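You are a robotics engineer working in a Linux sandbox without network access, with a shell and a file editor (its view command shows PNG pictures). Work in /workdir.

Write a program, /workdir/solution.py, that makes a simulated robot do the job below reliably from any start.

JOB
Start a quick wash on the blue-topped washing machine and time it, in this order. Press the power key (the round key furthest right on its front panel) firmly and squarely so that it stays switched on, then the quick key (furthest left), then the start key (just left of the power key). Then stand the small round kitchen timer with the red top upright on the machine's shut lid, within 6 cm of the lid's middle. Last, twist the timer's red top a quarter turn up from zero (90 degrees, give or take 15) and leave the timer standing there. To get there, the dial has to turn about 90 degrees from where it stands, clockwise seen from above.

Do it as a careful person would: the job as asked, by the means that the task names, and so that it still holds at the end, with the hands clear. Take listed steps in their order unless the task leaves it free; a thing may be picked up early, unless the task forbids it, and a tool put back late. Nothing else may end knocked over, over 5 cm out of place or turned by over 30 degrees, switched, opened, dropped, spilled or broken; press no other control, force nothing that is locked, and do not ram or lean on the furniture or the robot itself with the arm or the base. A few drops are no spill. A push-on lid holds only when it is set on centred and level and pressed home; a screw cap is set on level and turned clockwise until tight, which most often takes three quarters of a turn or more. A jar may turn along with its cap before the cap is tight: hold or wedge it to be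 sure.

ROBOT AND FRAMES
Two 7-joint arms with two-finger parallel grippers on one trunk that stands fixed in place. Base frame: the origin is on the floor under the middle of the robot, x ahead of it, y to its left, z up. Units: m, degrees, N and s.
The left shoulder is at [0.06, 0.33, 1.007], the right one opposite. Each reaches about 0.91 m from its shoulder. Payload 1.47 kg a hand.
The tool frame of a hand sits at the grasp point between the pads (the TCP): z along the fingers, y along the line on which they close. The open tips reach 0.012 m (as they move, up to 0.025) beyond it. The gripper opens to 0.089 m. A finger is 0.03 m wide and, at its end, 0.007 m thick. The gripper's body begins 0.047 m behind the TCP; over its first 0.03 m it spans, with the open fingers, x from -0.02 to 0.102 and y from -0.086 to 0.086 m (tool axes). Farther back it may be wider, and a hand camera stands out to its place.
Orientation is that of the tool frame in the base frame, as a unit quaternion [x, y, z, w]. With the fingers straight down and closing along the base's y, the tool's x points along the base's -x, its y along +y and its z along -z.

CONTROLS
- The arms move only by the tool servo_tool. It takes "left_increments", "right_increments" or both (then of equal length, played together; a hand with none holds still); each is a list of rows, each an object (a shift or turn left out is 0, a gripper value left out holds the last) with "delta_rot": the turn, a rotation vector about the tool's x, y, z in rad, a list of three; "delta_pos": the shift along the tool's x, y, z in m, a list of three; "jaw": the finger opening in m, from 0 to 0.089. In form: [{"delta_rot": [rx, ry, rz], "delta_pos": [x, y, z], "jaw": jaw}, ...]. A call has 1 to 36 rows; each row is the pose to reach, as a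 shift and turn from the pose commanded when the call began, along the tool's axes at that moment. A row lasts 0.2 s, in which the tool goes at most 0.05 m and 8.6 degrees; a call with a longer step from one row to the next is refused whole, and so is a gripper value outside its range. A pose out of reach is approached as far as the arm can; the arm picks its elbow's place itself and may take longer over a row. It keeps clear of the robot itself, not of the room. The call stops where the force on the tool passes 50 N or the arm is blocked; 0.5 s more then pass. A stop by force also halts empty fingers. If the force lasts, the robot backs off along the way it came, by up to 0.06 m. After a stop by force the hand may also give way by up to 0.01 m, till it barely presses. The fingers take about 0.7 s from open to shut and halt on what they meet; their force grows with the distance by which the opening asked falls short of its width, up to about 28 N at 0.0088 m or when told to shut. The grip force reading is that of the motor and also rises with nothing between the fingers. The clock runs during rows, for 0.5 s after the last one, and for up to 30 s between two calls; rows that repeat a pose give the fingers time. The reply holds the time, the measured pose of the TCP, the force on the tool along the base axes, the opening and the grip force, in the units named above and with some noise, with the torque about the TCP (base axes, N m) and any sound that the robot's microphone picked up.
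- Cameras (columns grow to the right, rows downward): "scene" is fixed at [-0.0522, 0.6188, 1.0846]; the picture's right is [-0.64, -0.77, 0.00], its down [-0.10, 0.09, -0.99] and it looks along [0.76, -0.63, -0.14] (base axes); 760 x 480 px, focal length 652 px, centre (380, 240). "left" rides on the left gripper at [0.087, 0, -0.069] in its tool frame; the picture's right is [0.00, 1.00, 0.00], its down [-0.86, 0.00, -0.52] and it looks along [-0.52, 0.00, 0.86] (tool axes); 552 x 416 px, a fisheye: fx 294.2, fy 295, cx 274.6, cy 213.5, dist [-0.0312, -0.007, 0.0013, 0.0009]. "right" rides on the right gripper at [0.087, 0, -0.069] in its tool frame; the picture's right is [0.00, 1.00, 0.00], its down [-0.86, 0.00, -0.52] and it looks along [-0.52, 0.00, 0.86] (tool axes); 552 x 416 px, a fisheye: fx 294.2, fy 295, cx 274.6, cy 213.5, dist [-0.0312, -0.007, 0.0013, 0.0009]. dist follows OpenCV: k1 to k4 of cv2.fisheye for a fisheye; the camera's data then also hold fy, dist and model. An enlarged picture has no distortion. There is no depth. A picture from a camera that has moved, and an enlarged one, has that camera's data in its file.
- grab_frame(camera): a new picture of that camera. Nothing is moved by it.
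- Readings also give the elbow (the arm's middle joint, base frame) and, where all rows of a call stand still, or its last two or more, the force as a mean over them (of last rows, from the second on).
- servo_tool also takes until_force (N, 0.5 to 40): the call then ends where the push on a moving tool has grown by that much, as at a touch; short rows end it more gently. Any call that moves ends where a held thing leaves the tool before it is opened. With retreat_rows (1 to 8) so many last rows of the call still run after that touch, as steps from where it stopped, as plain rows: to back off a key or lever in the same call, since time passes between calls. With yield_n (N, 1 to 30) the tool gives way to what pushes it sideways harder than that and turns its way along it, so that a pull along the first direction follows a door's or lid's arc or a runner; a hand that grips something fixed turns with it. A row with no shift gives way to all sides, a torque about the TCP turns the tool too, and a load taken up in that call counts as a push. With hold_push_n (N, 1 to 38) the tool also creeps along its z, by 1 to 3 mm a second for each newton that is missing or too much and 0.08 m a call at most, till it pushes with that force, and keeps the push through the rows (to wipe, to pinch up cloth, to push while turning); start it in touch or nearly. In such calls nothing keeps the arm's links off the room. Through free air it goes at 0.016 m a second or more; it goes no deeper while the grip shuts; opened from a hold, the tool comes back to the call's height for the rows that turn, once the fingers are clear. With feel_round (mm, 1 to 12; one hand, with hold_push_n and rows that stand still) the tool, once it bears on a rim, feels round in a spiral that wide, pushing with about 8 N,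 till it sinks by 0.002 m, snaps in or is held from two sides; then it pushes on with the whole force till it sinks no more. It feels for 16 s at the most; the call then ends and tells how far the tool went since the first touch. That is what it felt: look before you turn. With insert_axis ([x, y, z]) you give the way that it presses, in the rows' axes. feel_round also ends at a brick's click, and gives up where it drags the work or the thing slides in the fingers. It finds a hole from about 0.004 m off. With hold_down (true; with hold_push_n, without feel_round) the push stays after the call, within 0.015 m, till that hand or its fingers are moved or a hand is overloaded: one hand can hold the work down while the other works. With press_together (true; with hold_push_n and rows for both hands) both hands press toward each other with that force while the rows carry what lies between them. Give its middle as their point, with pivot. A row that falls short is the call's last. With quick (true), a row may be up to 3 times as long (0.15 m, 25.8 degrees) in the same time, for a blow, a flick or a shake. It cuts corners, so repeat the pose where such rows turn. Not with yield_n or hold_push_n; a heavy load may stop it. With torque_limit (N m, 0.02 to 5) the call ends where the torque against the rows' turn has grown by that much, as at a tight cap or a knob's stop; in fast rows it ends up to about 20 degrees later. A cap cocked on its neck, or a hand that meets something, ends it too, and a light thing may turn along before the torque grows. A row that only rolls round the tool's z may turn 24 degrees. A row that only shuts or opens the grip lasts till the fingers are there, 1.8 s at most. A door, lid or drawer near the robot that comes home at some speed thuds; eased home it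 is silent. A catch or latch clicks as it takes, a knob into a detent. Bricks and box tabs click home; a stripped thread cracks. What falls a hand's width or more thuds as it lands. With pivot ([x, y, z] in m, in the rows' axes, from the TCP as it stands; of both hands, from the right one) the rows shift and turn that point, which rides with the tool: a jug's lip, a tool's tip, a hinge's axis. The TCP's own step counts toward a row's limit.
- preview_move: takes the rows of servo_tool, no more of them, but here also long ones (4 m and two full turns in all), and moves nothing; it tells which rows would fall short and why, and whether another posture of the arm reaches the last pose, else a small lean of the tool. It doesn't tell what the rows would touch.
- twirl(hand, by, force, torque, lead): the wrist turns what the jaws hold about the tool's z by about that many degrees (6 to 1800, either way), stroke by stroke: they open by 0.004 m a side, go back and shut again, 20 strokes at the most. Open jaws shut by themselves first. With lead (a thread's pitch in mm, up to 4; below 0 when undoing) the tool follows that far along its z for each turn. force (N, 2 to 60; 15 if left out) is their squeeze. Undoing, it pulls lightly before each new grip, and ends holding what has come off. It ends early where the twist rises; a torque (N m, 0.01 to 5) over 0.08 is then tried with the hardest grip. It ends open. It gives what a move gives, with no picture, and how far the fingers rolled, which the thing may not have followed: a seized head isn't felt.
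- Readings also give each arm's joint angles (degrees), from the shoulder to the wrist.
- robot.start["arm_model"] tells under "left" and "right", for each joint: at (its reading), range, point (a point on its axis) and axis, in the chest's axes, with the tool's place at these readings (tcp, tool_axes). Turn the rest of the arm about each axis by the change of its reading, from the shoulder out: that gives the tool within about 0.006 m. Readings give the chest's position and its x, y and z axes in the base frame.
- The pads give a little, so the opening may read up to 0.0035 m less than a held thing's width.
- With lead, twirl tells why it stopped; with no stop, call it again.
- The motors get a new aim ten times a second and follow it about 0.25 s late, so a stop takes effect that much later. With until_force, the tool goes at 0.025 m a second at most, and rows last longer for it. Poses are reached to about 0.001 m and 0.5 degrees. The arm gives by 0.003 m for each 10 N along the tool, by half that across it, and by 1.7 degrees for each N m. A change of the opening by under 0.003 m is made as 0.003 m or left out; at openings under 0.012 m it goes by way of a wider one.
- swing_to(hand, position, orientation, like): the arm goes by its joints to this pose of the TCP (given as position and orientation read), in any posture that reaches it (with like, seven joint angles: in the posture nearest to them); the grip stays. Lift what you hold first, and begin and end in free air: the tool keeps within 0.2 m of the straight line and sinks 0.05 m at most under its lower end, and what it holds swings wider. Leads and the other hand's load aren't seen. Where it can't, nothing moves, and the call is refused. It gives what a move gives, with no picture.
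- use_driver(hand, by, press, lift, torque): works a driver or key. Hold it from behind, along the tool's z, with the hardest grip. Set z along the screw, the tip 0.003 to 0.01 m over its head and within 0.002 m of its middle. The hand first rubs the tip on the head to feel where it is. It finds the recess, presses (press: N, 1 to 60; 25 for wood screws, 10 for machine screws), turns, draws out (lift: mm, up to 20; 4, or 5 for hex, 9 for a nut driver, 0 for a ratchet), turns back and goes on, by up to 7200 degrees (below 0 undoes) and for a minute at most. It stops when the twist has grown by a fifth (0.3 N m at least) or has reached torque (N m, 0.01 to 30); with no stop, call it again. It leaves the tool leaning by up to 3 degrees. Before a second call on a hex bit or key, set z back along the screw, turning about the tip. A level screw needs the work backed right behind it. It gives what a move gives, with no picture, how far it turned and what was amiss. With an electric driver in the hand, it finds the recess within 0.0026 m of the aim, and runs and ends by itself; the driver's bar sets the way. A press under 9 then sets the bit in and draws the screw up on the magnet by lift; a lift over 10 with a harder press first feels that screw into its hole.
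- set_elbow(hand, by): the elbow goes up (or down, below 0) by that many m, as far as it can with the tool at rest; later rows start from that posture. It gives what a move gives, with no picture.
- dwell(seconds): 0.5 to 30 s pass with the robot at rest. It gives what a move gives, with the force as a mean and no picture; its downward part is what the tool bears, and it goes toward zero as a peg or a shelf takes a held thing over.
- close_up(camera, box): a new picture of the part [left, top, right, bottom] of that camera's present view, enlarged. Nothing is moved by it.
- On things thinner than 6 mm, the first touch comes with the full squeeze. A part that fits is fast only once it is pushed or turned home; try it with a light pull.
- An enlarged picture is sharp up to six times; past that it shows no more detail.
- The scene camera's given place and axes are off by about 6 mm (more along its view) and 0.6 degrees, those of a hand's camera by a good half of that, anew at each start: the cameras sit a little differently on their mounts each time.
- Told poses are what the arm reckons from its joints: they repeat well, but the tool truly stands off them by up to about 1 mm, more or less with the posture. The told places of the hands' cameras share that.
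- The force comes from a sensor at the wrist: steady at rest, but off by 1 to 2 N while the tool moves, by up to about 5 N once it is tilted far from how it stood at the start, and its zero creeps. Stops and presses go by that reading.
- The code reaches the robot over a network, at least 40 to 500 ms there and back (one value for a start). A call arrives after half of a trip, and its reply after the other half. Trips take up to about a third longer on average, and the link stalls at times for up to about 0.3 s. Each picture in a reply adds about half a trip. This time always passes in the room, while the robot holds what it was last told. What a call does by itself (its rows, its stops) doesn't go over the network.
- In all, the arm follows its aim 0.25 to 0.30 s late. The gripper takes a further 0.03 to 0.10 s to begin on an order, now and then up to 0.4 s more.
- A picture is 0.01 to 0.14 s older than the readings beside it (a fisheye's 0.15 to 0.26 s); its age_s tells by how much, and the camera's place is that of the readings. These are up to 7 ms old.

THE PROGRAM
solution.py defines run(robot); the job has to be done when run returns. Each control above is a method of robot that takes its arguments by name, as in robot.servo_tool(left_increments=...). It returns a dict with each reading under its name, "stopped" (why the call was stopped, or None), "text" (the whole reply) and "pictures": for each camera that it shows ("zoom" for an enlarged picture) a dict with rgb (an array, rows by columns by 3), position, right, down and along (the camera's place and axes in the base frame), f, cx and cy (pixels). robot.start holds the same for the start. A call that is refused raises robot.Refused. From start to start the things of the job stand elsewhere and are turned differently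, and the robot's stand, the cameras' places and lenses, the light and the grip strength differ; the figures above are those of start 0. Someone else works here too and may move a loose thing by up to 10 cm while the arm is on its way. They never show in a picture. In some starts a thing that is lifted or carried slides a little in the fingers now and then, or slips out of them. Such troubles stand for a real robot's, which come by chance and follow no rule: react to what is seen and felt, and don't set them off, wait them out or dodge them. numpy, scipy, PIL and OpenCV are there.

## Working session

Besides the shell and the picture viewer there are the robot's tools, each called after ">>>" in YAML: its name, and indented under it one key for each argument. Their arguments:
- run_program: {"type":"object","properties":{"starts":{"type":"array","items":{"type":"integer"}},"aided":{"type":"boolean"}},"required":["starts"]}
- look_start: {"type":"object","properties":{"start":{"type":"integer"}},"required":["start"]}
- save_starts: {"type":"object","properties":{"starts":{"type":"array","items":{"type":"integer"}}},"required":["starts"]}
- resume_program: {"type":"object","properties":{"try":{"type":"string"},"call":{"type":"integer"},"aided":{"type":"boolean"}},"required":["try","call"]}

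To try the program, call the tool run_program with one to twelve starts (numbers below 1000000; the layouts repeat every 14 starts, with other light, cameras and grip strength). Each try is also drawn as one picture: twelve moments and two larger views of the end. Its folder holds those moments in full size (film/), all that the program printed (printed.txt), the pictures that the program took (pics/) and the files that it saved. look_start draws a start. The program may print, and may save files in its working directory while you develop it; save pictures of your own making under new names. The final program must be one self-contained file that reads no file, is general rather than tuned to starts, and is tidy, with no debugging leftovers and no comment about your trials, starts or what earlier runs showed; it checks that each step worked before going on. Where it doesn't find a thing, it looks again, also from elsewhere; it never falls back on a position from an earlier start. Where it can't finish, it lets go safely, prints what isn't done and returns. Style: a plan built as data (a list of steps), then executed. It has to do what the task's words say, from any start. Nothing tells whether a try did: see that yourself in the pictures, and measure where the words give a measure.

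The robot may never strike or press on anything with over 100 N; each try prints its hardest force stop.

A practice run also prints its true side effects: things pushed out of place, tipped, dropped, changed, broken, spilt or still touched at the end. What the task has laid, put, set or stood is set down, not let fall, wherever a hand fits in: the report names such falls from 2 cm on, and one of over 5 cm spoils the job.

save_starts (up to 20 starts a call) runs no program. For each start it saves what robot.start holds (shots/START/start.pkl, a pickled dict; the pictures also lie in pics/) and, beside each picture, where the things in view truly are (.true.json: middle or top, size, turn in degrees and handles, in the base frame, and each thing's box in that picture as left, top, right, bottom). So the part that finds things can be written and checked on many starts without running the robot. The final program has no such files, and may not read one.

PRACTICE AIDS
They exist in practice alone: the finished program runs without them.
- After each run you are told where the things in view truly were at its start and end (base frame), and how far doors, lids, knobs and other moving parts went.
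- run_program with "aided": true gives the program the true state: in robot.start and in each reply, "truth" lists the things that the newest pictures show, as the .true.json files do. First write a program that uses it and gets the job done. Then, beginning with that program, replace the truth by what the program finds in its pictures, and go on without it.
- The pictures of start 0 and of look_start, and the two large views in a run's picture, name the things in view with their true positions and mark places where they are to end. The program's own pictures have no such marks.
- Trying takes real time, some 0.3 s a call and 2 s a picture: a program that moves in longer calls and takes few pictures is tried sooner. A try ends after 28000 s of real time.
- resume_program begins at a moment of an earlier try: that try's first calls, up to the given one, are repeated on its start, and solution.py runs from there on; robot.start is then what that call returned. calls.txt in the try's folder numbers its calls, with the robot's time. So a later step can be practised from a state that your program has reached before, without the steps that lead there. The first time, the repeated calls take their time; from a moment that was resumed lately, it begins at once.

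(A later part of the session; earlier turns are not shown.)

```bash
cd /workdir/dev && cat build.sh && wc -l p1.py p2.py dbg.py && cat p1.py
```

```text
#!/bin/bash
cd /workdir; cat dev/p1.py dev/p2.py > dev/sol.py
if [ "$1" = dbg ]; then cat dev/sol.py dev/dbg.py > solution.py; else cp dev/sol.py solution.py; fi
python3 -c "import ast;ast.parse(open('/workdir/solution.py').read())" && wc -l solution.py
  444 p1.py
  472 p2.py
   55 dbg.py
  971 total
"""Start a quick wash, stand the kitchen timer on the washer's lid and wind it a quarter turn.

Lengths are in metres and angles in degrees. Places on the washer are given in its own
frame (u, v, z): u from its middle toward the back, v to the left, z up from the floor.
"""
from collections import namedtuple
from itertools import product

import cv2
import numpy as np
from scipy.optimize import least_squares
from scipy.spatial.transform import Rotation

# The washer's shape.
PANEL_Z, KEY_Z, LID_Z = 0.863, 0.867, 0.880
TOP_HALF, LID_HALF = 0.265, 0.22
KEYS = {"power": (-0.206, -0.150), "start": (-0.206, -0.065), "quick": (-0.206, 0.150)}
KEY_RADIUS = 0.011
DISPLAY = [(-0.2195, 0.011), (-0.1970, 0.011), (-0.1970, 0.069), (-0.2195, 0.069)]
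WINDOW = [(-0.151, -0.138), (-0.072, -0.199), (0.003, -0.199), (0.017, -0.185),
          (0.017, 0.185), (0.003, 0.199), (-0.072, 0.199), (-0.151, 0.138)]
LABEL = [(0.086, -0.070), (0.158, -0.070), (0.158, 0.070), (0.086, 0.070)]
DOT, DOT_RADIUS = (0.167, 0.170), 0.024
LID_MIDDLE = (0.005, 0.0)

# The timer's shape, with heights over its foot.
TIMER_RADIUS, TIMER_HEIGHT, DIAL_BOTTOM = 0.031, 0.062, 0.034
RED_PROFILE = [(0.0310, 0.0490), (0.0292, 0.0560), (0.0200, 0.0620)]  # (radius, height)
POINTER_BAND, NUMERAL_BAND = (0.0245, 0.0305), (0.0425, 0.0475)
NUMERAL_PITCH = 60.0

# The hand's shape: (y, z) along the outside of an open finger, and the corners of its body.
FINGER_OUTLINE = [(0.049, 0.015), (0.049, -0.004), (0.056, -0.007), (0.057, -0.016),
                  (0.058, -0.025), (0.063, -0.032), (0.071, -0.039), (0.080, -0.046)]
HAND_POINTS = np.array(
    [(x, side * y, z) for x in (-0.015, 0, 0.015) for side in (-1, 1) for y, z in FINGER_OUTLINE]
    + list(product((-0.02, 0.04, 0.102), (-0.086, -0.043, 0, 0.043, 0.086), (-0.047, -0.077))))
CAMERA_AT = np.array([0.087, 0.0, -0.069])
FINGER_WIDTH = 0.03
SHUT_TIP, FINGER_REACH = 0.024, 0.019  # the tips beyond the TCP: shut, and holding the timer
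SHUT, WIDE = 0.0, 0.085
ARM_GIVE = np.array([0.00025, 0.00025, 0.00065])  # metres for each newton, at the least
CAMERAS = ("left", "right", "scene")

# How the job is done.
REST_OFFSET = (0.32, 0.0, 0.14)  # from the shoulder
TRAVEL_Z = 0.995
PANEL_VIEW = (-0.233, 0.0, 1.015)
KEY_FORCES = (12, 22, 34)
SAME_TEXT = 0.975
SEARCH_PLACES = list(product((0.05, -0.15), (0.0, 0.3, -0.3)))
VIEW_LEAN = 35.0
DIAL_VIEWS = (180, 90, -90, 135, -135)  # bearings from the arm's outward line
POINTER_HIDDEN = 65  # so near to that line, the pointer is too hard to see
STAND_OFF = 0.08
CARRY_GRIP = 0.042  # the TCP over the timer's foot
CARRY_LEANS, TWIST_LEANS = (35.0, 45.0), (0.0, 12.0, 22.0, 32.0, 42.0)
CARRY_CLEARANCE = 0.016
PLACE_TOLERANCE = 0.025
HOLD_DOWN = 19.0
DIAL_TARGET, DIAL_TOLERANCE = 93.0, 6.0  # a little over, as the timer runs back once it is wound
ATTEMPTS = 7

UP = np.array([0.0, 0.0, 1.0])


class Failure(Exception):
    """A step could not be done."""


# ---------------------------------------------------------------- geometry

def wrap(angle, period=360.0):
    return (angle + period / 2) % period - period / 2


def direction(angle):
    """Level unit vectors at these bearings."""
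    a = np.radians(angle)
    return np.stack([np.cos(a), np.sin(a), np.zeros_like(a)], -1)


def bearing(vector):
    return float(np.degrees(np.arctan2(vector[1], vector[0])))


def level_distance(a, b):
    return float(np.hypot(a[0] - b[0], a[1] - b[1]))


class Washer(namedtuple("Washer", "x y yaw")):
    """The washer's frame."""

    def world(self, u, v, z):
        u, v, z = (np.asarray(a, float)[..., None] for a in (u, v, z))
        return [self.x, self.y, 0] + u * direction(self.yaw) + v * direction(self.yaw + 90) + z * UP

    def local(self, points):
        offset = np.asarray(points) - [self.x, self.y, 0]
        return offset @ direction(self.yaw), offset @ direction(self.yaw + 90)


class Pose(namedtuple("Pose", "position heading lean")):
    """A hand pose: the fingers point down, leaning toward `heading`, the camera on that side."""

    @property
    def rotation(self):
        return Rotation.from_euler("ZY", [self.heading + 180, 180 + self.lean], degrees=True)

    def moved(self, shift):
        return self._replace(position=self.position + shift)

    def backed(self, distance):
        return self.moved(self.rotation.apply([0, 0, -distance]))

    def blend(self, other, share):
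        return Pose(*(a + (b - a) * share for a, b in zip(self, other)))


# ---------------------------------------------------------------- cameras

def lens_factor(picture, theta):
    return 1 + sum(k * theta ** (2 * i + 2) for i, k in enumerate(picture["dist"]))


def project(picture, points):
    """The pixels at which points of the base frame appear."""
    x, y, z = np.moveaxis((points - picture["position"]) @ camera_axes(picture), -1, 0)
    if picture.get("model") == "fisheye":
        radius = np.maximum(np.hypot(x, y), 1e-9)
        theta = np.minimum(np.arctan2(radius, z), 1.5)
        scale = theta * lens_factor(picture, theta) / radius
    else:
        scale = 1 / np.maximum(z, 1e-4)
    return np.stack([picture["cx"] + picture["f"] * x * scale,
                     picture["cy"] + picture.get("fy", picture["f"]) * y * scale], -1)


def sight_line(picture, pixel):
    """The unit direction in which a pixel looks."""
    x = (pixel[0] - picture["cx"]) / picture["f"]
    y = (pixel[1] - picture["cy"]) / picture.get("fy", picture["f"])
    z = 1.0
    if picture.get("model") == "fisheye":
        theta = radius = max(np.hypot(x, y), 1e-9)
        for _ in range(8):
            theta = radius / lens_factor(picture, theta)
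        z = radius / np.tan(theta)
    line = camera_axes(picture) @ [x, y, z]
    return line / np.linalg.norm(line)


def camera_axes(picture):
    return np.column_stack([picture[axis] for axis in ("right", "down", "along")])


def remounted(picture, shift):
    """The picture with its camera's place shifted along the camera's own axes."""
    return dict(picture, position=picture["position"] + camera_axes(picture) @ shift)


def sample(picture, image, points):
    """Values of a per-pixel image at a 2-D array of points; NaN outside the picture."""
    pixels = np.clip(project(picture, points), -9, 9999).astype(np.float32)
    return cv2.remap(image, pixels[..., 0], pixels[..., 1], cv2.INTER_LINEAR,
                     borderValue=(np.nan,) * 4)


def colours(picture, blur=0.7):
    return cv2.GaussianBlur(picture["rgb"].astype(np.float32), (0, 0), blur)


def brightness(picture, blur=0.7):
    return np.log(colours(picture, blur).mean(2) + 8)


def redness(picture):
    r, g, b = cv2.split(colours(picture))
    return (r - np.maximum(g, b) - np.abs(g - b)) / (r + 20)


# ---------------------------------------------------------------- seeing the washer

def polygon_edge(corners, z, sign):
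    """Rows (u, v, z, normal u, normal v) along a convex outline; normals point to the bright side."""
    corners = np.array(corners)
    rows = []
    for a, b in zip(corners, np.roll(corners, -1, 0)):
        length = np.linalg.norm(b - a)
        normal = np.array([b[1] - a[1], a[0] - b[0]]) / length
        normal *= sign * np.sign(normal @ (a - corners.mean(0)))
        count = max(2, int(length / 0.012))
        rows += [(*(a + (b - a) * (i + 0.5) / count), z, *normal) for i in range(count)]
    return np.array(rows)


def circle_edge(centre, radius, z, sign, count=12):
    out = direction(np.arange(count) * 360 / count)[:, :2]
    return np.column_stack([centre + radius * out, np.full(count, z), sign * out])


WASHER_EDGES = np.vstack(
    [polygon_edge(WINDOW, LID_Z, 1), polygon_edge(LABEL, LID_Z, -1),
     polygon_edge(DISPLAY, PANEL_Z, 1), circle_edge(DOT, DOT_RADIUS, LID_Z, -1)]
    + [circle_edge(key, KEY_RADIUS, KEY_Z - 0.002, 1) for key in KEYS.values()])


def edge_scores(views, washers, edges, gap):
    """How well the edges show, from -1 to 1, for each of these washer frames."""
    u, v, z, du, dv = edges.T
    total, count = np.zeros(len(washers)), np.zeros(len(washers))
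    for width in (gap, gap / 2.5):
        sides = [np.array([w.world(u + s * du, v + s * dv, z) for w in washers])
                 for s in (width, -width)]
        for picture, image in views:
            step = sample(picture, image, sides[0]) - sample(picture, image, sides[1])
            total += np.nansum(np.tanh(step / 0.4), 1)
            count += np.isfinite(step).sum(1)
    return total / np.maximum(count, len(edges))


def fit_washer(pictures, washer, steps, edges=WASHER_EDGES, turns=(-1, 0, 1)):
    """Move a washer frame until its edges lie on those in the pictures: (frame, score)."""
    views = [(picture, brightness(picture)) for picture in pictures]
    for step in steps:
        for _ in range(4):
            trials = [Washer(washer.x + i * step, washer.y + j * step, washer.yaw + k * step * 250)
                      for i, j, k in product((0, -1, 1), (0, -1, 1), sorted(turns, key=abs))]
            scores = edge_scores(views, trials, edges, max(2 * step, 0.003))
            washer = trials[scores.argmax()]
            if scores.argmax() == 0:
                break
    return washer, float(edge_scores(views, [washer], edges, 0.006)[0])


def washer_templates(yaw, cell):
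    """The washer from above as zero-mean patterns of blueness and of brightness."""
    span = np.arange(-40, 41) * cell
    u, v = Washer(0, 0, yaw).local(np.stack(np.meshgrid(span, span, [0], indexing="ij"), -1)[:, :, 0])

    def inside(corners):
        edge = polygon_edge(corners, 0, 1)
        return ((u[..., None] - edge[:, 0]) * edge[:, 3]
                + (v[..., None] - edge[:, 1]) * edge[:, 4] <= 0).all(-1)

    size = np.maximum(abs(u), abs(v))
    top, window, label = size < TOP_HALF, inside(WINDOW), inside(LABEL)
    blue = top & ~window & ~label
    plain = (size < TOP_HALF + 0.05) & ~blue
    light = top & ~window
    return [(a / a.sum() - b / b.sum()).astype(np.float32) for a, b in ((blue, plain), (light, window))]


def search_washer(pictures, cell=0.01):
    """Search the space round the robot for the washer's blue top: (frame, score)."""
    xs, ys = np.arange(-0.5, 1.6, cell), np.arange(-1.5, 1.5, cell)
    plane = np.stack(np.meshgrid(xs, ys, [LID_Z], indexing="ij"), -1)[:, :, 0]
    maps = np.zeros((2, len(xs), len(ys)), np.float32)
    for picture in pictures:
        r, g, b = cv2.split(colours(picture, 1.5))
        blue = (2 * g + b - 3 * r) / (r + g + b + 60)
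        for total, image, scale in zip(maps, (blue, brightness(picture, 1.5)), (0.12, 0.8)):
            total += np.nan_to_num(sample(picture, np.tanh((image - np.median(image)) / scale), plane))
    peaks = []
    for yaw in range(-180, 180, 6):
        templates = washer_templates(yaw, cell)
        match = sum(cv2.matchTemplate(m, t, cv2.TM_CCORR) for m, t in zip(maps, templates))
        i, j = np.unravel_index(match.argmax(), match.shape)
        half = len(templates[0]) // 2
        peaks.append((match[i, j], Washer(xs[i + half], ys[j + half], yaw)))
    fits = [fit_washer(pictures, washer, (0.012, 0.006, 0.003, 0.0015))
            for _, washer in sorted(peaks, reverse=True)[:4]]
    return max(fits, key=lambda fit: fit[1])


def washer_from_camera(picture, washer):
    """The way from a camera to the washer's origin, with the distance judged by the washer's size."""
    image, ways, scores = brightness(picture), [], []
    for depth in np.arange(-0.020, 0.021, 0.002):
        moved = remounted(picture, (0, 0, depth))
        fitted, _ = fit_washer([moved], washer, (0.006, 0.003, 0.0012, 0.0006))
        ways.append(fitted.world(0, 0, 0) - moved["position"])
        scores.append(edge_scores([(moved, image)], [fitted], WASHER_EDGES, 0.0025)[0])
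    return np.average(ways, 0, np.exp(np.array(scores) / 0.02)), max(scores)


def mount_error(pictures, washer):
    """How far a hand's camera sits off its told place, from pictures of the washer at several headings."""
    rows, sides = [np.eye(3, 5) * 0.1], [np.zeros(3)]
    for picture in pictures:
        way, score = washer_from_camera(picture, washer)
        weight = max(score - 0.2, 0.001) * 3
        rows.append(weight * np.hstack([camera_axes(picture), -np.eye(3, 2)]))
        sides.append(-weight * (picture["position"] + way))
    return np.linalg.lstsq(np.vstack(rows), np.concatenate(sides), rcond=None)[0][:3]


def locate_key(picture, washer, name):
    """The top of a key, refined on its own outline where that shows well."""
    edges = circle_edge(KEYS[name], KEY_RADIUS, KEY_Z - 0.002, 1, count=32)
    fitted, score = fit_washer([picture], washer, (0.001, 0.0005), edges, turns=(0,))
    return (fitted if score > 0.35 else washer).world(*KEYS[name], KEY_Z)


def display_glow(picture, washer):
    """How brightly the display's text glows, 0 to 1, on a half-millimetre grid over it."""
    (near, right), _, (far, left), _ = DISPLAY
    u, v = np.meshgrid(np.arange(far + 0.008, near - 0.008, -0.0005),
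                       np.arange(left + 0.008, right - 0.008, -0.0005), indexing="ij")
    green = np.nan_to_num(sample(picture, colours(picture)[..., 1].copy(), washer.world(u, v, PANEL_Z)))
    dark = (green < 0.45 * np.percentile(green, 70)).astype(np.uint8)
    shape = (int((far - near) / 0.0005), int((left - right) / 0.0005))
    frame = np.ones(shape, np.float32)
    frame[4:-4, 4:-4] = 0.2
    match = cv2.matchTemplate(dark.astype(np.float32), frame / frame.sum(), cv2.TM_CCORR)
    if match.max() < 0.4:
        return None
    i, j = np.unravel_index(match.argmax(), match.shape)
    return green[i + 3:i + shape[0] - 3, j + 3:j + shape[1] - 3] / 255


def is_lit(glow):
    return (glow > np.percentile(glow, 10) + 0.25).mean() > 0.05


def likeness(glow, other):
    """Correlation of two display readings: about 1 where they show the same text."""
    padded = cv2.copyMakeBorder(glow, 4, 4, 4, 4, cv2.BORDER_REPLICATE)
    padded, other = (cv2.resize(cv2.GaussianBlur(a, (0, 0), 1), None, fx=2, fy=2) for a in (padded, other))
    return float(cv2.matchTemplate(padded, other, cv2.TM_CCOEFF_NORMED).max())


# ---------------------------------------------------------------- seeing the timer

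RED_POINTS = np.vstack([radius * direction(np.arange(0, 360, 6.0)) + height * UP
                        for radius, height in RED_PROFILE])
RED_MIDDLE = 0.054
CALIPERS = direction(np.arange(0, 360, 10.0))[:, :2].T

Sighting = namedtuple("Sighting", "foot misfit picture")


def red_outlines(picture):
    """Each red patch of a picture as (its middle, its extent in the CALIPERS directions)."""
    red = redness(picture)
    mask = cv2.morphologyEx((red > 0.27).astype(np.uint8), cv2.MORPH_OPEN, np.ones((3, 3)))
    for contour in cv2.findContours(mask, cv2.RETR_EXTERNAL, cv2.CHAIN_APPROX_NONE)[0]:
        area = cv2.contourArea(contour)
        if area < 25 or area < 0.75 * cv2.contourArea(cv2.convexHull(contour)):
            continue
        left, top, width, height = cv2.boundingRect(contour)
        if np.percentile(red[top:top + height, left:left + width], 80) > 0.42:
            yield (left + (width - 1) / 2, top + (height - 1) / 2), (contour[:, 0] @ CALIPERS).max(0) + 0.3


def outline_error(foot, picture, extent):
    """By how much (m) a red patch is larger than the top of a timer standing at `foot`."""
    expected = (project(picture, foot + RED_POINTS) @ CALIPERS).max(0)
    return (extent - expected) * np.linalg.norm(foot + RED_MIDDLE * UP - picture["position"]) / picture["f"]


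def fit_timer(foot, picture, extent):
    """The foot of the timer whose top fits a red patch best, starting from a guess."""
    for loss, scale in (("soft_l1", 0.001), ("cauchy", 0.0006)):
        fit = least_squares(outline_error, foot, args=(picture, extent), loss=loss, f_scale=scale, x_scale=0.01)
        foot = fit.x
    return Sighting(foot, float(np.percentile(abs(fit.fun), 75)), picture)


def is_over_lid(point, washer):
    return np.abs(washer.local(point)).max() < LID_HALF


def timer_sightings(picture, washer):
    """Red patches that look like the top of a timer standing on or beside the washer, the best first."""
    found = []
    for middle, extent in red_outlines(picture):
        line = sight_line(picture, middle)
        if line[2] > -0.05:
            continue
        top = picture["position"] + line * (PANEL_Z + RED_MIDDLE - picture["position"][2]) / line[2]
        if np.abs(washer.local(top)).max() > 0.75:
            continue
        sighting = fit_timer(top - RED_MIDDLE * UP, picture, extent)
        reach = min(np.linalg.norm(sighting.foot - picture["position"]), 1.5)
        level, slack = (LID_Z, 0.006) if is_over_lid(sighting.foot, washer) else (PANEL_Z, 0.025)
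        if abs(sighting.foot[2] - level) < slack + 0.06 * reach and sighting.misfit < 0.001 + 0.004 * reach:
            found.append(sighting)
    return sorted(found, key=lambda sighting: sighting.misfit)


def find_rims(picture, foot, washer, cell=0.002):
    """Round rims (bowls, dishes) beside the timer, as (centre, radius), taken as level with its top."""
    span = np.arange(-130, 131) * cell
    plane = foot + np.stack(np.meshgrid(span, span, [TIMER_HEIGHT], indexing="ij"), -1)[:, :, 0]
    image = sample(picture, brightness(picture), plane)
    slope = np.nan_to_num(cv2.Sobel(image, cv2.CV_32F, 0, 1) + 1j * cv2.Sobel(image, cv2.CV_32F, 1, 0))
    field = slope ** 2 / (abs(slope) ** 2 + 0.25 ** 2)
    cells = np.arange(-50, 51) * cell
    offset = cells[:, None] + 1j * cells
    best, radii = np.zeros(image.shape), np.zeros(image.shape)
    for radius in np.arange(0.05, 0.092, 0.003):
        ring = abs(abs(offset) - radius) < 0.002
        kernel = np.exp(2j * np.angle(offset)) * ring / ring.sum()
        score = sum(cv2.filter2D(part(field).astype(np.float32), -1, part(kernel).astype(np.float32),
                                 borderType=cv2.BORDER_CONSTANT) for part in (np.real, np.imag))
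        radii[score > best] = radius
        best = np.maximum(best, score)
    best[np.linalg.norm((plane - foot)[..., :2], axis=-1) < radii + TIMER_RADIUS - 0.015] = 0
    best[np.abs(washer.local(plane)).max(0) < TOP_HALF + radii] = 0
    peaks = (best > max(0.3, 0.8 * best.max())) & (best == cv2.dilate(best, np.ones((41, 41))))
    return list(zip(plane[peaks], radii[peaks]))


def unroll(sighting, image, band):
    """An image's values round the timer's wall, a column for each degree; NaN where it is turned away."""
    out = direction(np.arange(360.0))
    wall = sighting.foot + TIMER_RADIUS * out + np.linspace(*band, 12)[:, None, None] * UP
    values = sample(sighting.picture, image, wall)
    to_camera = sighting.picture["position"] - wall[0]
    values[:, (to_camera * out).sum(1) < 0.16 * np.linalg.norm(to_camera, axis=1)] = np.nan
    return values


def pointer_bearing(sighting):
    """The bearing of the red pointer on the timer's body, or None if it doesn't show."""
    red = np.median(unroll(sighting, redness(sighting.picture), POINTER_BAND), 0)
    stripe = (np.roll(red, 1) + red + np.roll(red, -1)) / 3 - np.maximum(np.roll(red, 6), np.roll(red, -6))
    stripe = np.nan_to_num(stripe)
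    return float(stripe.argmax()) if stripe.max() > 0.15 else None


def numeral_bearing(sighting):
    """The bearing of the dial's numerals, modulo their pitch, or None if they don't show."""
    wall = unroll(sighting, brightness(sighting.picture), NUMERAL_BAND)
    seen = np.isfinite(wall).all(0)
    wall = np.tile(np.where(seen, wall, 0).astype(np.float32), 3)
    ink = cv2.morphologyEx(wall, cv2.MORPH_BLACKHAT, np.ones((1, 9)))[:, 360:720].mean(0)
    ink = np.clip(ink - np.median(ink[seen]), 0, 0.3) * seen if seen.any() else ink * 0
    wave = (ink * np.exp(2j * np.pi * np.arange(360) / NUMERAL_PITCH)).sum()
    if abs(wave) < max(0.5, 0.5 * ink.sum()):
        return None
    return float(np.angle(wave) / (2 * np.pi) * NUMERAL_PITCH)
```

```bash
cd /workdir/dev && cat p2.py
```

```text
# ---------------------------------------------------------------- the robot

class Hand:
    """One arm, with its latest readings."""

    def __init__(self, robot, name):
        self.robot, self.name = robot, name
        model = robot.start["arm_model"][name]
        self.shoulder = np.add(robot.start["chest position"], model["point"][0])
        self.rest = Pose(self.shoulder + REST_OFFSET, 0.0, 0.0)
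        # Headings are left unwrapped, so that turns lead through the middle of the wrist's range.
        roll = model["at"][-1] * model["axis"][-1][2]
        self.read(robot.start, 0.0)
        self.read(robot.start, wrap(self.pose.heading - roll) + roll)

    def read(self, reply, heading):
        self.rotation = Rotation.from_quat(reply[f"{self.name}_orientation"])
        _, y, z = self.rotation.as_matrix().T
        heading += wrap(bearing(y) + 90 - heading)
        lean = bearing([-z[2], z @ direction(heading)])
        self.pose = Pose(np.array(reply[f"{self.name}_position"]), heading, lean)
        self.width = reply[f"{self.name}_width"]
        self.force = np.array(reply[f"{self.name}_contact_force"])

    def outward(self, point):
        """The bearing of a point from the shoulder."""
        return bearing(point - self.shoulder)

    def path(self, poses, step, turn_step=7.5):
        """Poses in even steps from the present one through the given ones."""
        path = []
        for a, b in zip((self.pose, *poses), poses):
            turn = np.hypot(b.heading - a.heading, b.lean - a.lean)
            count = int(max(np.linalg.norm(b.position - a.position) / step, turn / turn_step)) + 1
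            path += [a.blend(b, (i + 1) / count) for i in range(count)]
        return path

    def rows(self, path):
        back = self.rotation.inv()
        return [{"delta_pos": back.apply(pose.position - self.pose.position).tolist(),
                 "delta_rot": (back * pose.rotation).as_rotvec().tolist()} for pose in path]

    def servo(self, rows, **options):
        reply = self.robot.servo_tool(**{f"{self.name}_increments": rows}, **options)
        self.read(reply, self.pose.heading)
        return reply

    def reaches(self, *poses):
        rows = self.rows(self.path(poses, 0.3, 45))
        return "fall short" not in self.robot.preview_move(**{f"{self.name}_increments": rows})["text"]

    def travel(self, *poses, step=0.035):
        """Go through free air; the result is why the arm stopped early, or None."""
        path = self.path(poses, step)
        for first in range(0, len(path), 20):
            part = path[first:first + 20]
            stopped = self.servo(self.rows(part + part[-1:] * 2))["stopped"]
            if stopped:
                return stopped
        return "out of reach" if np.linalg.norm(self.pose.position - poses[-1].position) > 0.015 else None

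    def move(self, *poses):
        stopped = self.travel(*poses)
        if stopped:
            raise Failure(f"the {self.name} arm stopped: {stopped}")

    def touches(self, pose, force, step):
        """Go slowly toward a pose; True if something was met on the way."""
        return bool(self.servo(self.rows(self.path([pose], step) + [pose]), until_force=force)["stopped"])

    def bear(self, force):
        """Lean into what is held, or ease off it, until the wrist reads this force."""
        for _ in range(4):
            if np.linalg.norm(self.force - force) > 2:
                self.servo(self.rows([self.pose.moved((self.force - force) * ARM_GIVE)] * 3))

    def grip(self, opening):
        self.servo([{"jaw": opening}])

    def holds_timer(self):
        return abs(self.width - 2 * TIMER_RADIUS) < 0.006

    def rise(self):
        """Draw the fingers back, up to a height at which they clear everything on the washer."""
        height = TRAVEL_Z - self.pose.position[2]
        if height > 0.005:
            self.move(self.pose.backed(height / np.cos(np.radians(self.pose.lean))))

    def park(self):
        if level_distance(self.pose.position, self.rest.position) > 0.02 or abs(self.pose.heading) > 5:
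            self.rise()
            self.move(self.rest)


class Job:
    """The robot, the hand at work and what has been seen so far."""

    def __init__(self, robot):
        self.robot = robot
        self.hands = [Hand(robot, "left"), Hand(robot, "right")]
        self.mount_errors = {}
        self.hand = self.washer = self.timer = None

    def work_at(self, point):
        """Take the hand nearer to a point, with its camera checked, and put the other out of its way."""
        hand, other = sorted(self.hands, key=lambda hand: level_distance(hand.shoulder, point))
        other.park()
        self.hand = hand
        if hand.name not in self.mount_errors:
            hand.park()
            views = [self.panel_view._replace(heading=self.washer.yaw + turn) for turn in (-55, 55, 0)]
            if hand.reaches(*views):
                pictures = []
                for view in views:
                    hand.move(view)
                    pictures.append(self.picture(hand.name))
                self.mount_errors[hand.name] = mount_error(pictures, self.washer)
        return hand

    def picture(self, camera):
        picture = self.robot.grab_frame(camera=camera)["pictures"][camera]
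        return remounted(picture, self.mount_errors.get(camera, np.zeros(3)))

    def enlarge(self, camera, picture, point, radius):
        """A close-up of what lies round a point of the camera's picture."""
        half = max(picture["f"] * radius / np.linalg.norm(point - picture["position"]), 24)
        size = np.array(picture["rgb"].shape[1::-1])
        middle = np.clip(project(picture, point), 12, size - 12)
        box = np.clip([middle - half, middle + half], 0, size).astype(int)
        zoom = self.robot.close_up(camera=camera, box=box.ravel().tolist())["pictures"]["zoom"]
        return remounted(zoom, self.mount_errors.get(camera, np.zeros(3)))

    def sight_timer(self, camera):
        """Look for the timer with one camera and note where it stands: a Sighting, or None."""
        picture = self.picture(camera)
        for rough in timer_sightings(picture, self.washer)[:3]:
            zoom = self.enlarge(camera, picture, rough.foot + TIMER_HEIGHT * 0.6 * UP, 0.065)
            for sighting in timer_sightings(zoom, self.washer):
                self.timer = sighting.foot.copy()
                if is_over_lid(self.timer, self.washer):
                    self.timer[2] = LID_Z
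                return sighting
        return None

    @property
    def panel_view(self):
        return Pose(self.washer.world(*PANEL_VIEW), self.washer.yaw, 0.0)

    @property
    def lid_middle(self):
        return self.washer.world(*LID_MIDDLE, LID_Z)


# ---------------------------------------------------------------- the washer's keys

def find_washer(job):
    """Find the washer, and the timer too if it shows from here."""
    for heading in (None, 0, -50, 50):
        for hand in job.hands if heading is not None else ():
            hand.park()
            lookout = hand.rest._replace(heading=heading, lean=55)
            if hand.reaches(lookout):
                hand.move(lookout)
        job.washer, score = search_washer([job.picture(camera) for camera in CAMERAS])
        if score > 0.25:
            any(job.sight_timer(camera) for camera in CAMERAS)
            return
    raise Failure("the washer is not in sight")


def view_panel(job):
    """Look at the panel from straight above: (picture, the display's glow or None)."""
    hand = job.work_at(job.washer.world(*KEYS["start"], KEY_Z))
    hand.move(job.panel_view)
    picture = job.picture(hand.name)
    job.washer, score = fit_washer([picture], job.washer, (0.004, 0.002, 0.001))
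    if score < 0.15:
        raise Failure("the panel can't be made out")
    display = job.washer.world(*np.mean(DISPLAY, 0), PANEL_Z)
    return picture, display_glow(job.enlarge(hand.name, picture, display, 0.05), job.washer)


def push_key(job, key, force):
    """Press straight down on a key with the shut fingers; True if it clicked."""
    hand = job.hand
    hand.grip(SHUT)
    on_key = Pose(key + SHUT_TIP * UP, job.washer.yaw, 0.0)
    hand.move(on_key.backed(0.06), on_key.backed(0.015))
    path = hand.path([on_key.backed(-0.005 - 0.001 * force)], 0.002)
    retreat = [path[-1].backed(0.025), path[-1].backed(0.05)]
    reply = hand.servo(hand.rows(path + retreat), until_force=force, retreat_rows=len(retreat))
    hand.move(on_key.backed(0.07))
    return "click" in str(reply.get("heard"))


def press_key(job, name):
    """Press a key, harder if need be, until the washer answers."""
    picture, before = view_panel(job)
    for force in KEY_FORCES:
        clicked = push_key(job, locate_key(picture, job.washer, name), force)
        picture, after = view_panel(job)
        if after is None:
            answered = clicked
        elif name == "power":
            answered = is_lit(after)
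        elif not is_lit(after):
            raise Failure("the washer has gone off")
        else:
            answered = clicked or before is not None and likeness(before, after) < SAME_TEXT
        if answered:
            return
    raise Failure("the washer doesn't answer")


# ---------------------------------------------------------------- moving the timer

def view_pose(hand, foot, distance, azimuth):
    """The pose from which the hand's camera looks down on a timer from this side."""
    pose = Pose(np.zeros(3), hand.outward(foot), VIEW_LEAN)
    position = foot + distance * direction(pose.heading + azimuth) - pose.rotation.apply(CAMERA_AT)
    return pose._replace(position=np.append(position[:2], TRAVEL_Z))


def find_timer(job):
    """See the timer from close by with the hand nearer to it, searching round the washer if need be."""
    places = [job.washer.world(u, v, LID_Z) for u, v in SEARCH_PLACES]
    if job.timer is not None:
        places = [job.timer] + sorted(places, key=lambda place: level_distance(place, job.timer))
    for _ in range(len(places) + 3):
        if not places:
            break
        place = places.pop(0)
        hand = job.work_at(place)
        view = view_pose(hand, place, 0.05, 180)
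        if not hand.reaches(view):
            continue
        hand.move(view)
        hand.grip(WIDE)
        sighting = job.sight_timer(hand.name)
        if sighting and level_distance(job.timer, place) < 0.05:
            return
        if sighting or job.sight_timer("scene"):
            places.insert(0, job.timer)
    raise Failure("no standing timer is in sight")


def straddle_timer(job, grip):
    """Bring the open fingers round the timer; False if it has moved or something is in the way."""
    hand, expected = job.hand, job.timer
    hand.move(grip.backed(STAND_OFF))
    if not job.sight_timer(hand.name) or level_distance(job.timer, expected) > 0.015:
        return False
    grip = grip.moved(job.timer - expected)
    hand.move(grip.backed(STAND_OFF))
    if (not hand.touches(grip, 4, 0.005) and job.sight_timer(hand.name)
            and level_distance(job.timer, hand.pose.position) < 0.009):
        return True
    hand.rise()
    return False


def clearance(grip, rims):
    """How near the open hand comes to any of the rims on its way into a grip."""
    points = np.vstack([grip.backed(d).position + grip.rotation.apply(HAND_POINTS)
                        for d in np.linspace(0, STAND_OFF, 17)])
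    return min([np.maximum(np.linalg.norm((points - centre)[:, :2], axis=1) - radius,
                           points[:, 2] - centre[2]).min() for centre, radius in rims], default=1.0)


def plan_carry(job, blocked):
    """Poses to take the timer and to set it down, in reach and as clear of its neighbours as can be."""
    hand = job.hand
    rims = find_rims(job.picture(hand.name), job.timer, job.washer)
    outward = hand.outward(job.timer)
    grips = [Pose(job.timer + CARRY_GRIP * UP, outward + turn, lean)
             for turn in range(-60, 61, 10) for lean in CARRY_LEANS]

    def cost(grip):
        tried = sum(level_distance(grip.position, old.position) < 0.015
                    and abs(grip.heading - old.heading) < 15 for old in blocked)
        return (abs(grip.heading - outward) + grip.lean + 150 * tried
                - 10000 * min(clearance(grip, rims), 0.016))

    goal = job.lid_middle + CARRY_GRIP * UP
    places = {lean: Pose(goal, hand.outward(goal), lean) for lean in CARRY_LEANS}
    places = {lean: place for lean, place in places.items() if hand.reaches(place.moved(0.03 * UP))}
    for grip in sorted(grips, key=cost):
        if grip.lean in places and hand.reaches(grip, grip.moved(0.05 * UP)):
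            return grip, places[grip.lean]
    raise Failure("the timer or the lid is out of reach")


def set_down(hand):
    """Lower the held timer until it stands, then let go of it."""
    lowest = PANEL_Z - 0.03 + CARRY_GRIP
    hand.touches(hand.pose.moved(max(lowest - hand.pose.position[2], -0.065) * UP), 3, 0.002)
    hand.grip(WIDE)


def carry_timer(job, place):
    """Take the straddled timer and carry it low over the lid to its place."""
    hand = job.hand
    hand.grip(SHUT)
    if hand.holds_timer():
        over = place.moved(CARRY_CLEARANCE * UP)
        lifted = hand.pose.moved((over.position[2] - hand.pose.position[2]) * UP)
        if not hand.travel(lifted, step=0.012) and hand.holds_timer():
            hand.travel(over, step=0.02)
        job.timer = hand.pose.position - CARRY_GRIP * UP
    if hand.holds_timer():
        set_down(hand)
    else:
        hand.grip(WIDE)
    hand.rise()


def stand_timer(job):
    """See to it that the timer stands upright at the lid's middle."""
    blocked = []
    for _ in range(ATTEMPTS):
        find_timer(job)
        if level_distance(job.timer, job.lid_middle) < PLACE_TOLERANCE:
            return
        grip, place = plan_carry(job, blocked)
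        if straddle_timer(job, grip):
            carry_timer(job, place)
        else:
            blocked.append(grip)
    raise Failure("the timer can't be brought to the lid's middle")


# ---------------------------------------------------------------- winding the timer

def read_dial(job, near=None):
    """Look round the timer for its pointer: (its bearing, the setting modulo the numerals' pitch).

    The look begins on the side of the bearing `near`. What can't be seen is None.
    """
    hand = job.hand
    azimuths = DIAL_VIEWS if near is None else sorted(
        DIAL_VIEWS, key=lambda azimuth: abs(wrap(hand.outward(job.timer) + azimuth - near)))
    for azimuth in azimuths:
        view = view_pose(hand, job.timer, 0.135, azimuth)
        if not hand.reaches(view):
            continue
        hand.move(view)
        sighting = job.sight_timer(hand.name)
        pointer = pointer_bearing(sighting) if sighting else None
        if pointer is not None:
            numerals = numeral_bearing(sighting)
            return pointer, None if numerals is None else pointer - numerals
    return None, None


def plan_stroke(job, angle, tip_height):
    """The first and last pose of the most upright stroke in reach, clockwise by the angle or half of it."""
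    hand = job.hand
    outward = hand.outward(job.timer)
    for stroke, lean in product((angle, angle / 2), TWIST_LEANS):
        tips = FINGER_REACH * np.cos(np.radians(lean)) + FINGER_WIDTH / 2 * np.sin(np.radians(lean))
        poses = [Pose(job.timer + (tip_height + tips) * UP, outward + side * stroke / 2, lean)
                 for side in (1, -1)]
        first, last = (pose.moved(0.008 * direction(outward)) for pose in poses)
        if hand.reaches(last.backed(STAND_OFF), last, first, first.backed(STAND_OFF)):
            return poses
    raise Failure("the dial is out of reach")


def turn_timer(job, angle):
    """Turn the whole timer clockwise where it stands, holding dial and body together."""
    hand = job.hand
    first, last = plan_stroke(job, angle, DIAL_BOTTOM / 2)
    if straddle_timer(job, first):
        hand.grip(SHUT)
        hand.travel(hand.pose._replace(heading=last.heading))
        hand.grip(WIDE)
        hand.rise()


def twist_dial(job, angle):
    """Turn the dial clockwise, pushing down so that the timer's body stays: how far the hand turned."""
    hand = job.hand
    first, last = plan_stroke(job, angle, DIAL_BOTTOM + 0.007)
    if not straddle_timer(job, last):
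        return 0.0
    # A pinch at each end of the stroke centres the timer on the hand's turning axis.
    hand.grip(SHUT)
    hand.grip(WIDE)
    hand.move(hand.pose._replace(heading=first.heading))
    hand.grip(SHUT)
    turned = 0.0
    if hand.holds_timer():
        start, unloaded = hand.pose, hand.force
        hand.bear(unloaded + HOLD_DOWN * UP)
        hand.servo(hand.rows(hand.path([hand.pose._replace(heading=last.heading)], 0.01, 4.0)))
        hand.bear(unloaded)
        turned = start.heading - hand.pose.heading
    hand.grip(WIDE)
    hand.rise()
    return turned


def nearest_setting(estimate, reading):
    """The setting nearest to an estimate that agrees with a reading of the dial, if there is one."""
    return estimate if reading is None else estimate + wrap(reading - estimate, NUMERAL_PITCH)


def wind_timer(job):
    """Wind the timer until its dial reads a quarter turn and it still stands at the lid's middle."""
    setting, pointer = 0.0, None
    for _ in range(ATTEMPTS):
        pointer, reading = read_dial(job, pointer)
        stood, far_side = job.timer, job.hand.outward(job.timer)
        side = 0.0 if pointer is None else wrap(pointer - far_side)
        if level_distance(stood, job.lid_middle) > PLACE_TOLERANCE + 0.01:
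            pointer = None
        elif abs(side) < POINTER_HIDDEN:
            angle = -90.0 if side > 0 else 90.0
            turn_timer(job, angle)
            pointer = far_side + side - angle
        else:
            setting = nearest_setting(setting, reading)
            turned = twist_dial(job, np.clip(DIAL_TARGET - setting, -100, 100))
            if turned:
                after, reading = read_dial(job, pointer)
                if level_distance(job.timer, stood) < 0.03:  # take off what the body turned along
                    turned += wrap((far_side if after is None else after) - pointer)
                setting, pointer = nearest_setting(setting + turned, reading), after
        stand_timer(job)
        if abs(setting - DIAL_TARGET) <= DIAL_TOLERANCE:
            print(f"the dial stands at {setting:.0f} degrees")
            return
    raise Failure(f"the dial stands at {setting:.0f} degrees")


def clear_hands(job):
    """Let go of the timer, if it is still held, and draw both hands back."""
    if job.hand and job.hand.holds_timer():
        set_down(job.hand)
    for hand in job.hands:
        hand.park()


# ---------------------------------------------------------------- the plan

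PLAN = [
    ("find the washer", find_washer),
    ("press the power key", press_key, "power"),
    ("press the quick key", press_key, "quick"),
    ("press the start key", press_key, "start"),
    ("stand the timer on the lid", stand_timer),
    ("wind the timer a quarter turn", wind_timer),
    ("take the hands clear", clear_hands),
]


def run(robot):
    job = Job(robot)
    for index, (title, step, *arguments) in enumerate(PLAN):
        try:
            step(job, *arguments)
        except (Failure, robot.Refused) as error:
            print(f"stopped: {error}")
            print("not done:", "; ".join(later[0] for later in PLAN[index:]))
            try:
                clear_hands(job)
            except (Failure, robot.Refused) as error:
                print(f"the hands are not clear: {error}")
            return
        print(f"done: {title}")
```

```bash
cd /workdir/dev && cat dbg.py ed.py ld.py mont.py; ls /workdir/runs
```

```text
# ======== development logging
import functools, time as _time
_plain_run = run
_T = {}
def _f(x, n=3):
    if isinstance(x, Sighting): return f"S({_f(x.foot,4)},{x.misfit*1000:.2f})"
    if isinstance(x, dict): return "pic"
    if isinstance(x, Job): return ""
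    if isinstance(x, Hand): return x.name
    if isinstance(x, np.ndarray): return str(np.round(x, n).tolist()) if x.size < 8 else f"arr{x.shape}"
    if isinstance(x, (tuple, list)): return "(" + ",".join(_f(a, n) for a in x) + ")"
    if isinstance(x, (float, np.floating)): return f"{x:.{n}f}"
    return str(x)
class _Log:
    def __init__(s, r): s.r = r; s.start = r.start; s.Refused = r.Refused; s.n = 0; s.t = 0; s.up(r.start)
    def up(s, r):
        s.t = r.get("t", s.t)
        for t in r.get("truth") or []: _T[t["name"]] = t
    def __getattr__(s, name):
        def call(**kw):
            s.n += 1
            try: r = getattr(s.r, name)(**kw)
            except s.Refused as e: print("  REFUSED", name, e); raise
            s.up(r)
            if name == "servo_tool":
                h = "left" if "left_increments" in kw else "right"; rows = kw[h + "_increments"]
                ex = [l[:230] for l in r["text"].split("\n") if not l.startswith(("left", "right", "chest", "t:", "head"))]
                print(f"  #{s.n} t{r['t']} {h[0]} n{len(rows)} {rows[-1].get('jaw','')} {[ (k[:6],v) for k,v in kw.items() if k in ('until_force','hold_push_n')] or ''} at{r[h+'_position']} F{r[h+'_contact_force']} T{r[h+'_ft_torque'][2]} w{r[h+'_width']}/{r[h+'_finger_force']} q{[round(a) for a in r[h+'_joint angles']]}", ex or "")
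            if name == "preview_move" and "fall short" in r["text"]: print(f"  #{s.n} preview:", r["text"][:170].replace("\n", " "))
            return r
        return call
def _trace(fn, tr=None):
    @functools.wraps(fn)
    def g(*a, **k):
        out = fn(*a, **k)
        print(f" {fn.__name__}{_f(a) if not tr else ''} -> {_f(out)}", tr(out) if tr else "")
        return out
    return g
def _tt(out):
    t = _T.get("kitchen timer")
    if not t: return ""
    foot = np.array(t["centre"]) - [0, 0, .017]
    return f"TRUE {_f(foot)} ptr {(t['yaw']-90)%360} tilt {t['tilt']} dial {_T.get('dial',{}).get('now')}" + (f" err {np.round((out.foot-foot)*1000,1)}" if isinstance(out, Sighting) else "")
def _tk(out):
    return str([np.round((out - np.array(t["handles"][0])) * 1000, 1).tolist() for n, t in _T.items() if "key" in n and level_distance(t["centre"], out) < .03])
for _n in "search_washer is_lit likeness find_rims plan_carry plan_stroke mount_error washer_from_camera turn_timer straddle_timer twist_dial push_key pointer_bearing numeral_bearing".split(): globals()[_n] = _trace(globals()[_n])
locate_key = _trace(locate_key, _tk); read_dial = _trace(read_dial, _tt); Job.sight_timer = _trace(Job.sight_timer, _tt)
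_fw = fit_washer
def fit_washer(p, w, steps, *a, **k):
    out = _fw(p, w, steps, *a, **k)
    if steps[0] == .004: print(" fit_washer", _f(out))
    return out
def run(robot): _plain_run(_Log(robot))
class F:
    def __init__(f,n): f.p='/workdir/dev/'+n; f.s=open(f.p).read()
    def rep(f,a,b):
        assert f.s.count(a)==1,(f.s.count(a),a); f.s=f.s.replace(a,b); f.w()
    def between(f,a,b,new):
        i=f.s.index(a); j=f.s.index(b,i); f.s=f.s[:i]+new+f.s[j:]; f.w()
    def w(f): open(f.p,'w').write(f.s)
import json, glob, numpy as np, cv2, os
def pic(path):
    d=json.load(open(path[:-4]+'.json'))
    for k in ('position','right','down','along'): d[k]=np.array(d[k])
    d['rgb']=cv2.imread(path)[...,::-1].copy(); return d
def pics(run,pat='*'): return sorted(glob.glob(f'/workdir/runs/{run}/pics/*_{pat}.png'))
import sys
from PIL import Image, ImageDraw
out=sys.argv[1]; n=int(sys.argv[2]); fs=sys.argv[3:]
ims=[Image.open(f).convert('RGB') for f in fs]
w=max(i.width for i in ims);h=max(i.height for i in ims)
M=Image.new('RGB',(w*n,h*((len(ims)+n-1)//n)))
for k,i in enumerate(ims):
    ImageDraw.Draw(i).text((3,3),fs[k][-28:],fill=(255,255,0)); M.paste(i,(w*(k%n),h*(k//n)))
M.save(out)
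002_start0
003_start0
004_start0
005_start0
006_start0
007_start0
008_start0
009_start0
009_start1
010_start0
010_start1
010_start3
011_start2
011_start3
011_start5
011_start6
```

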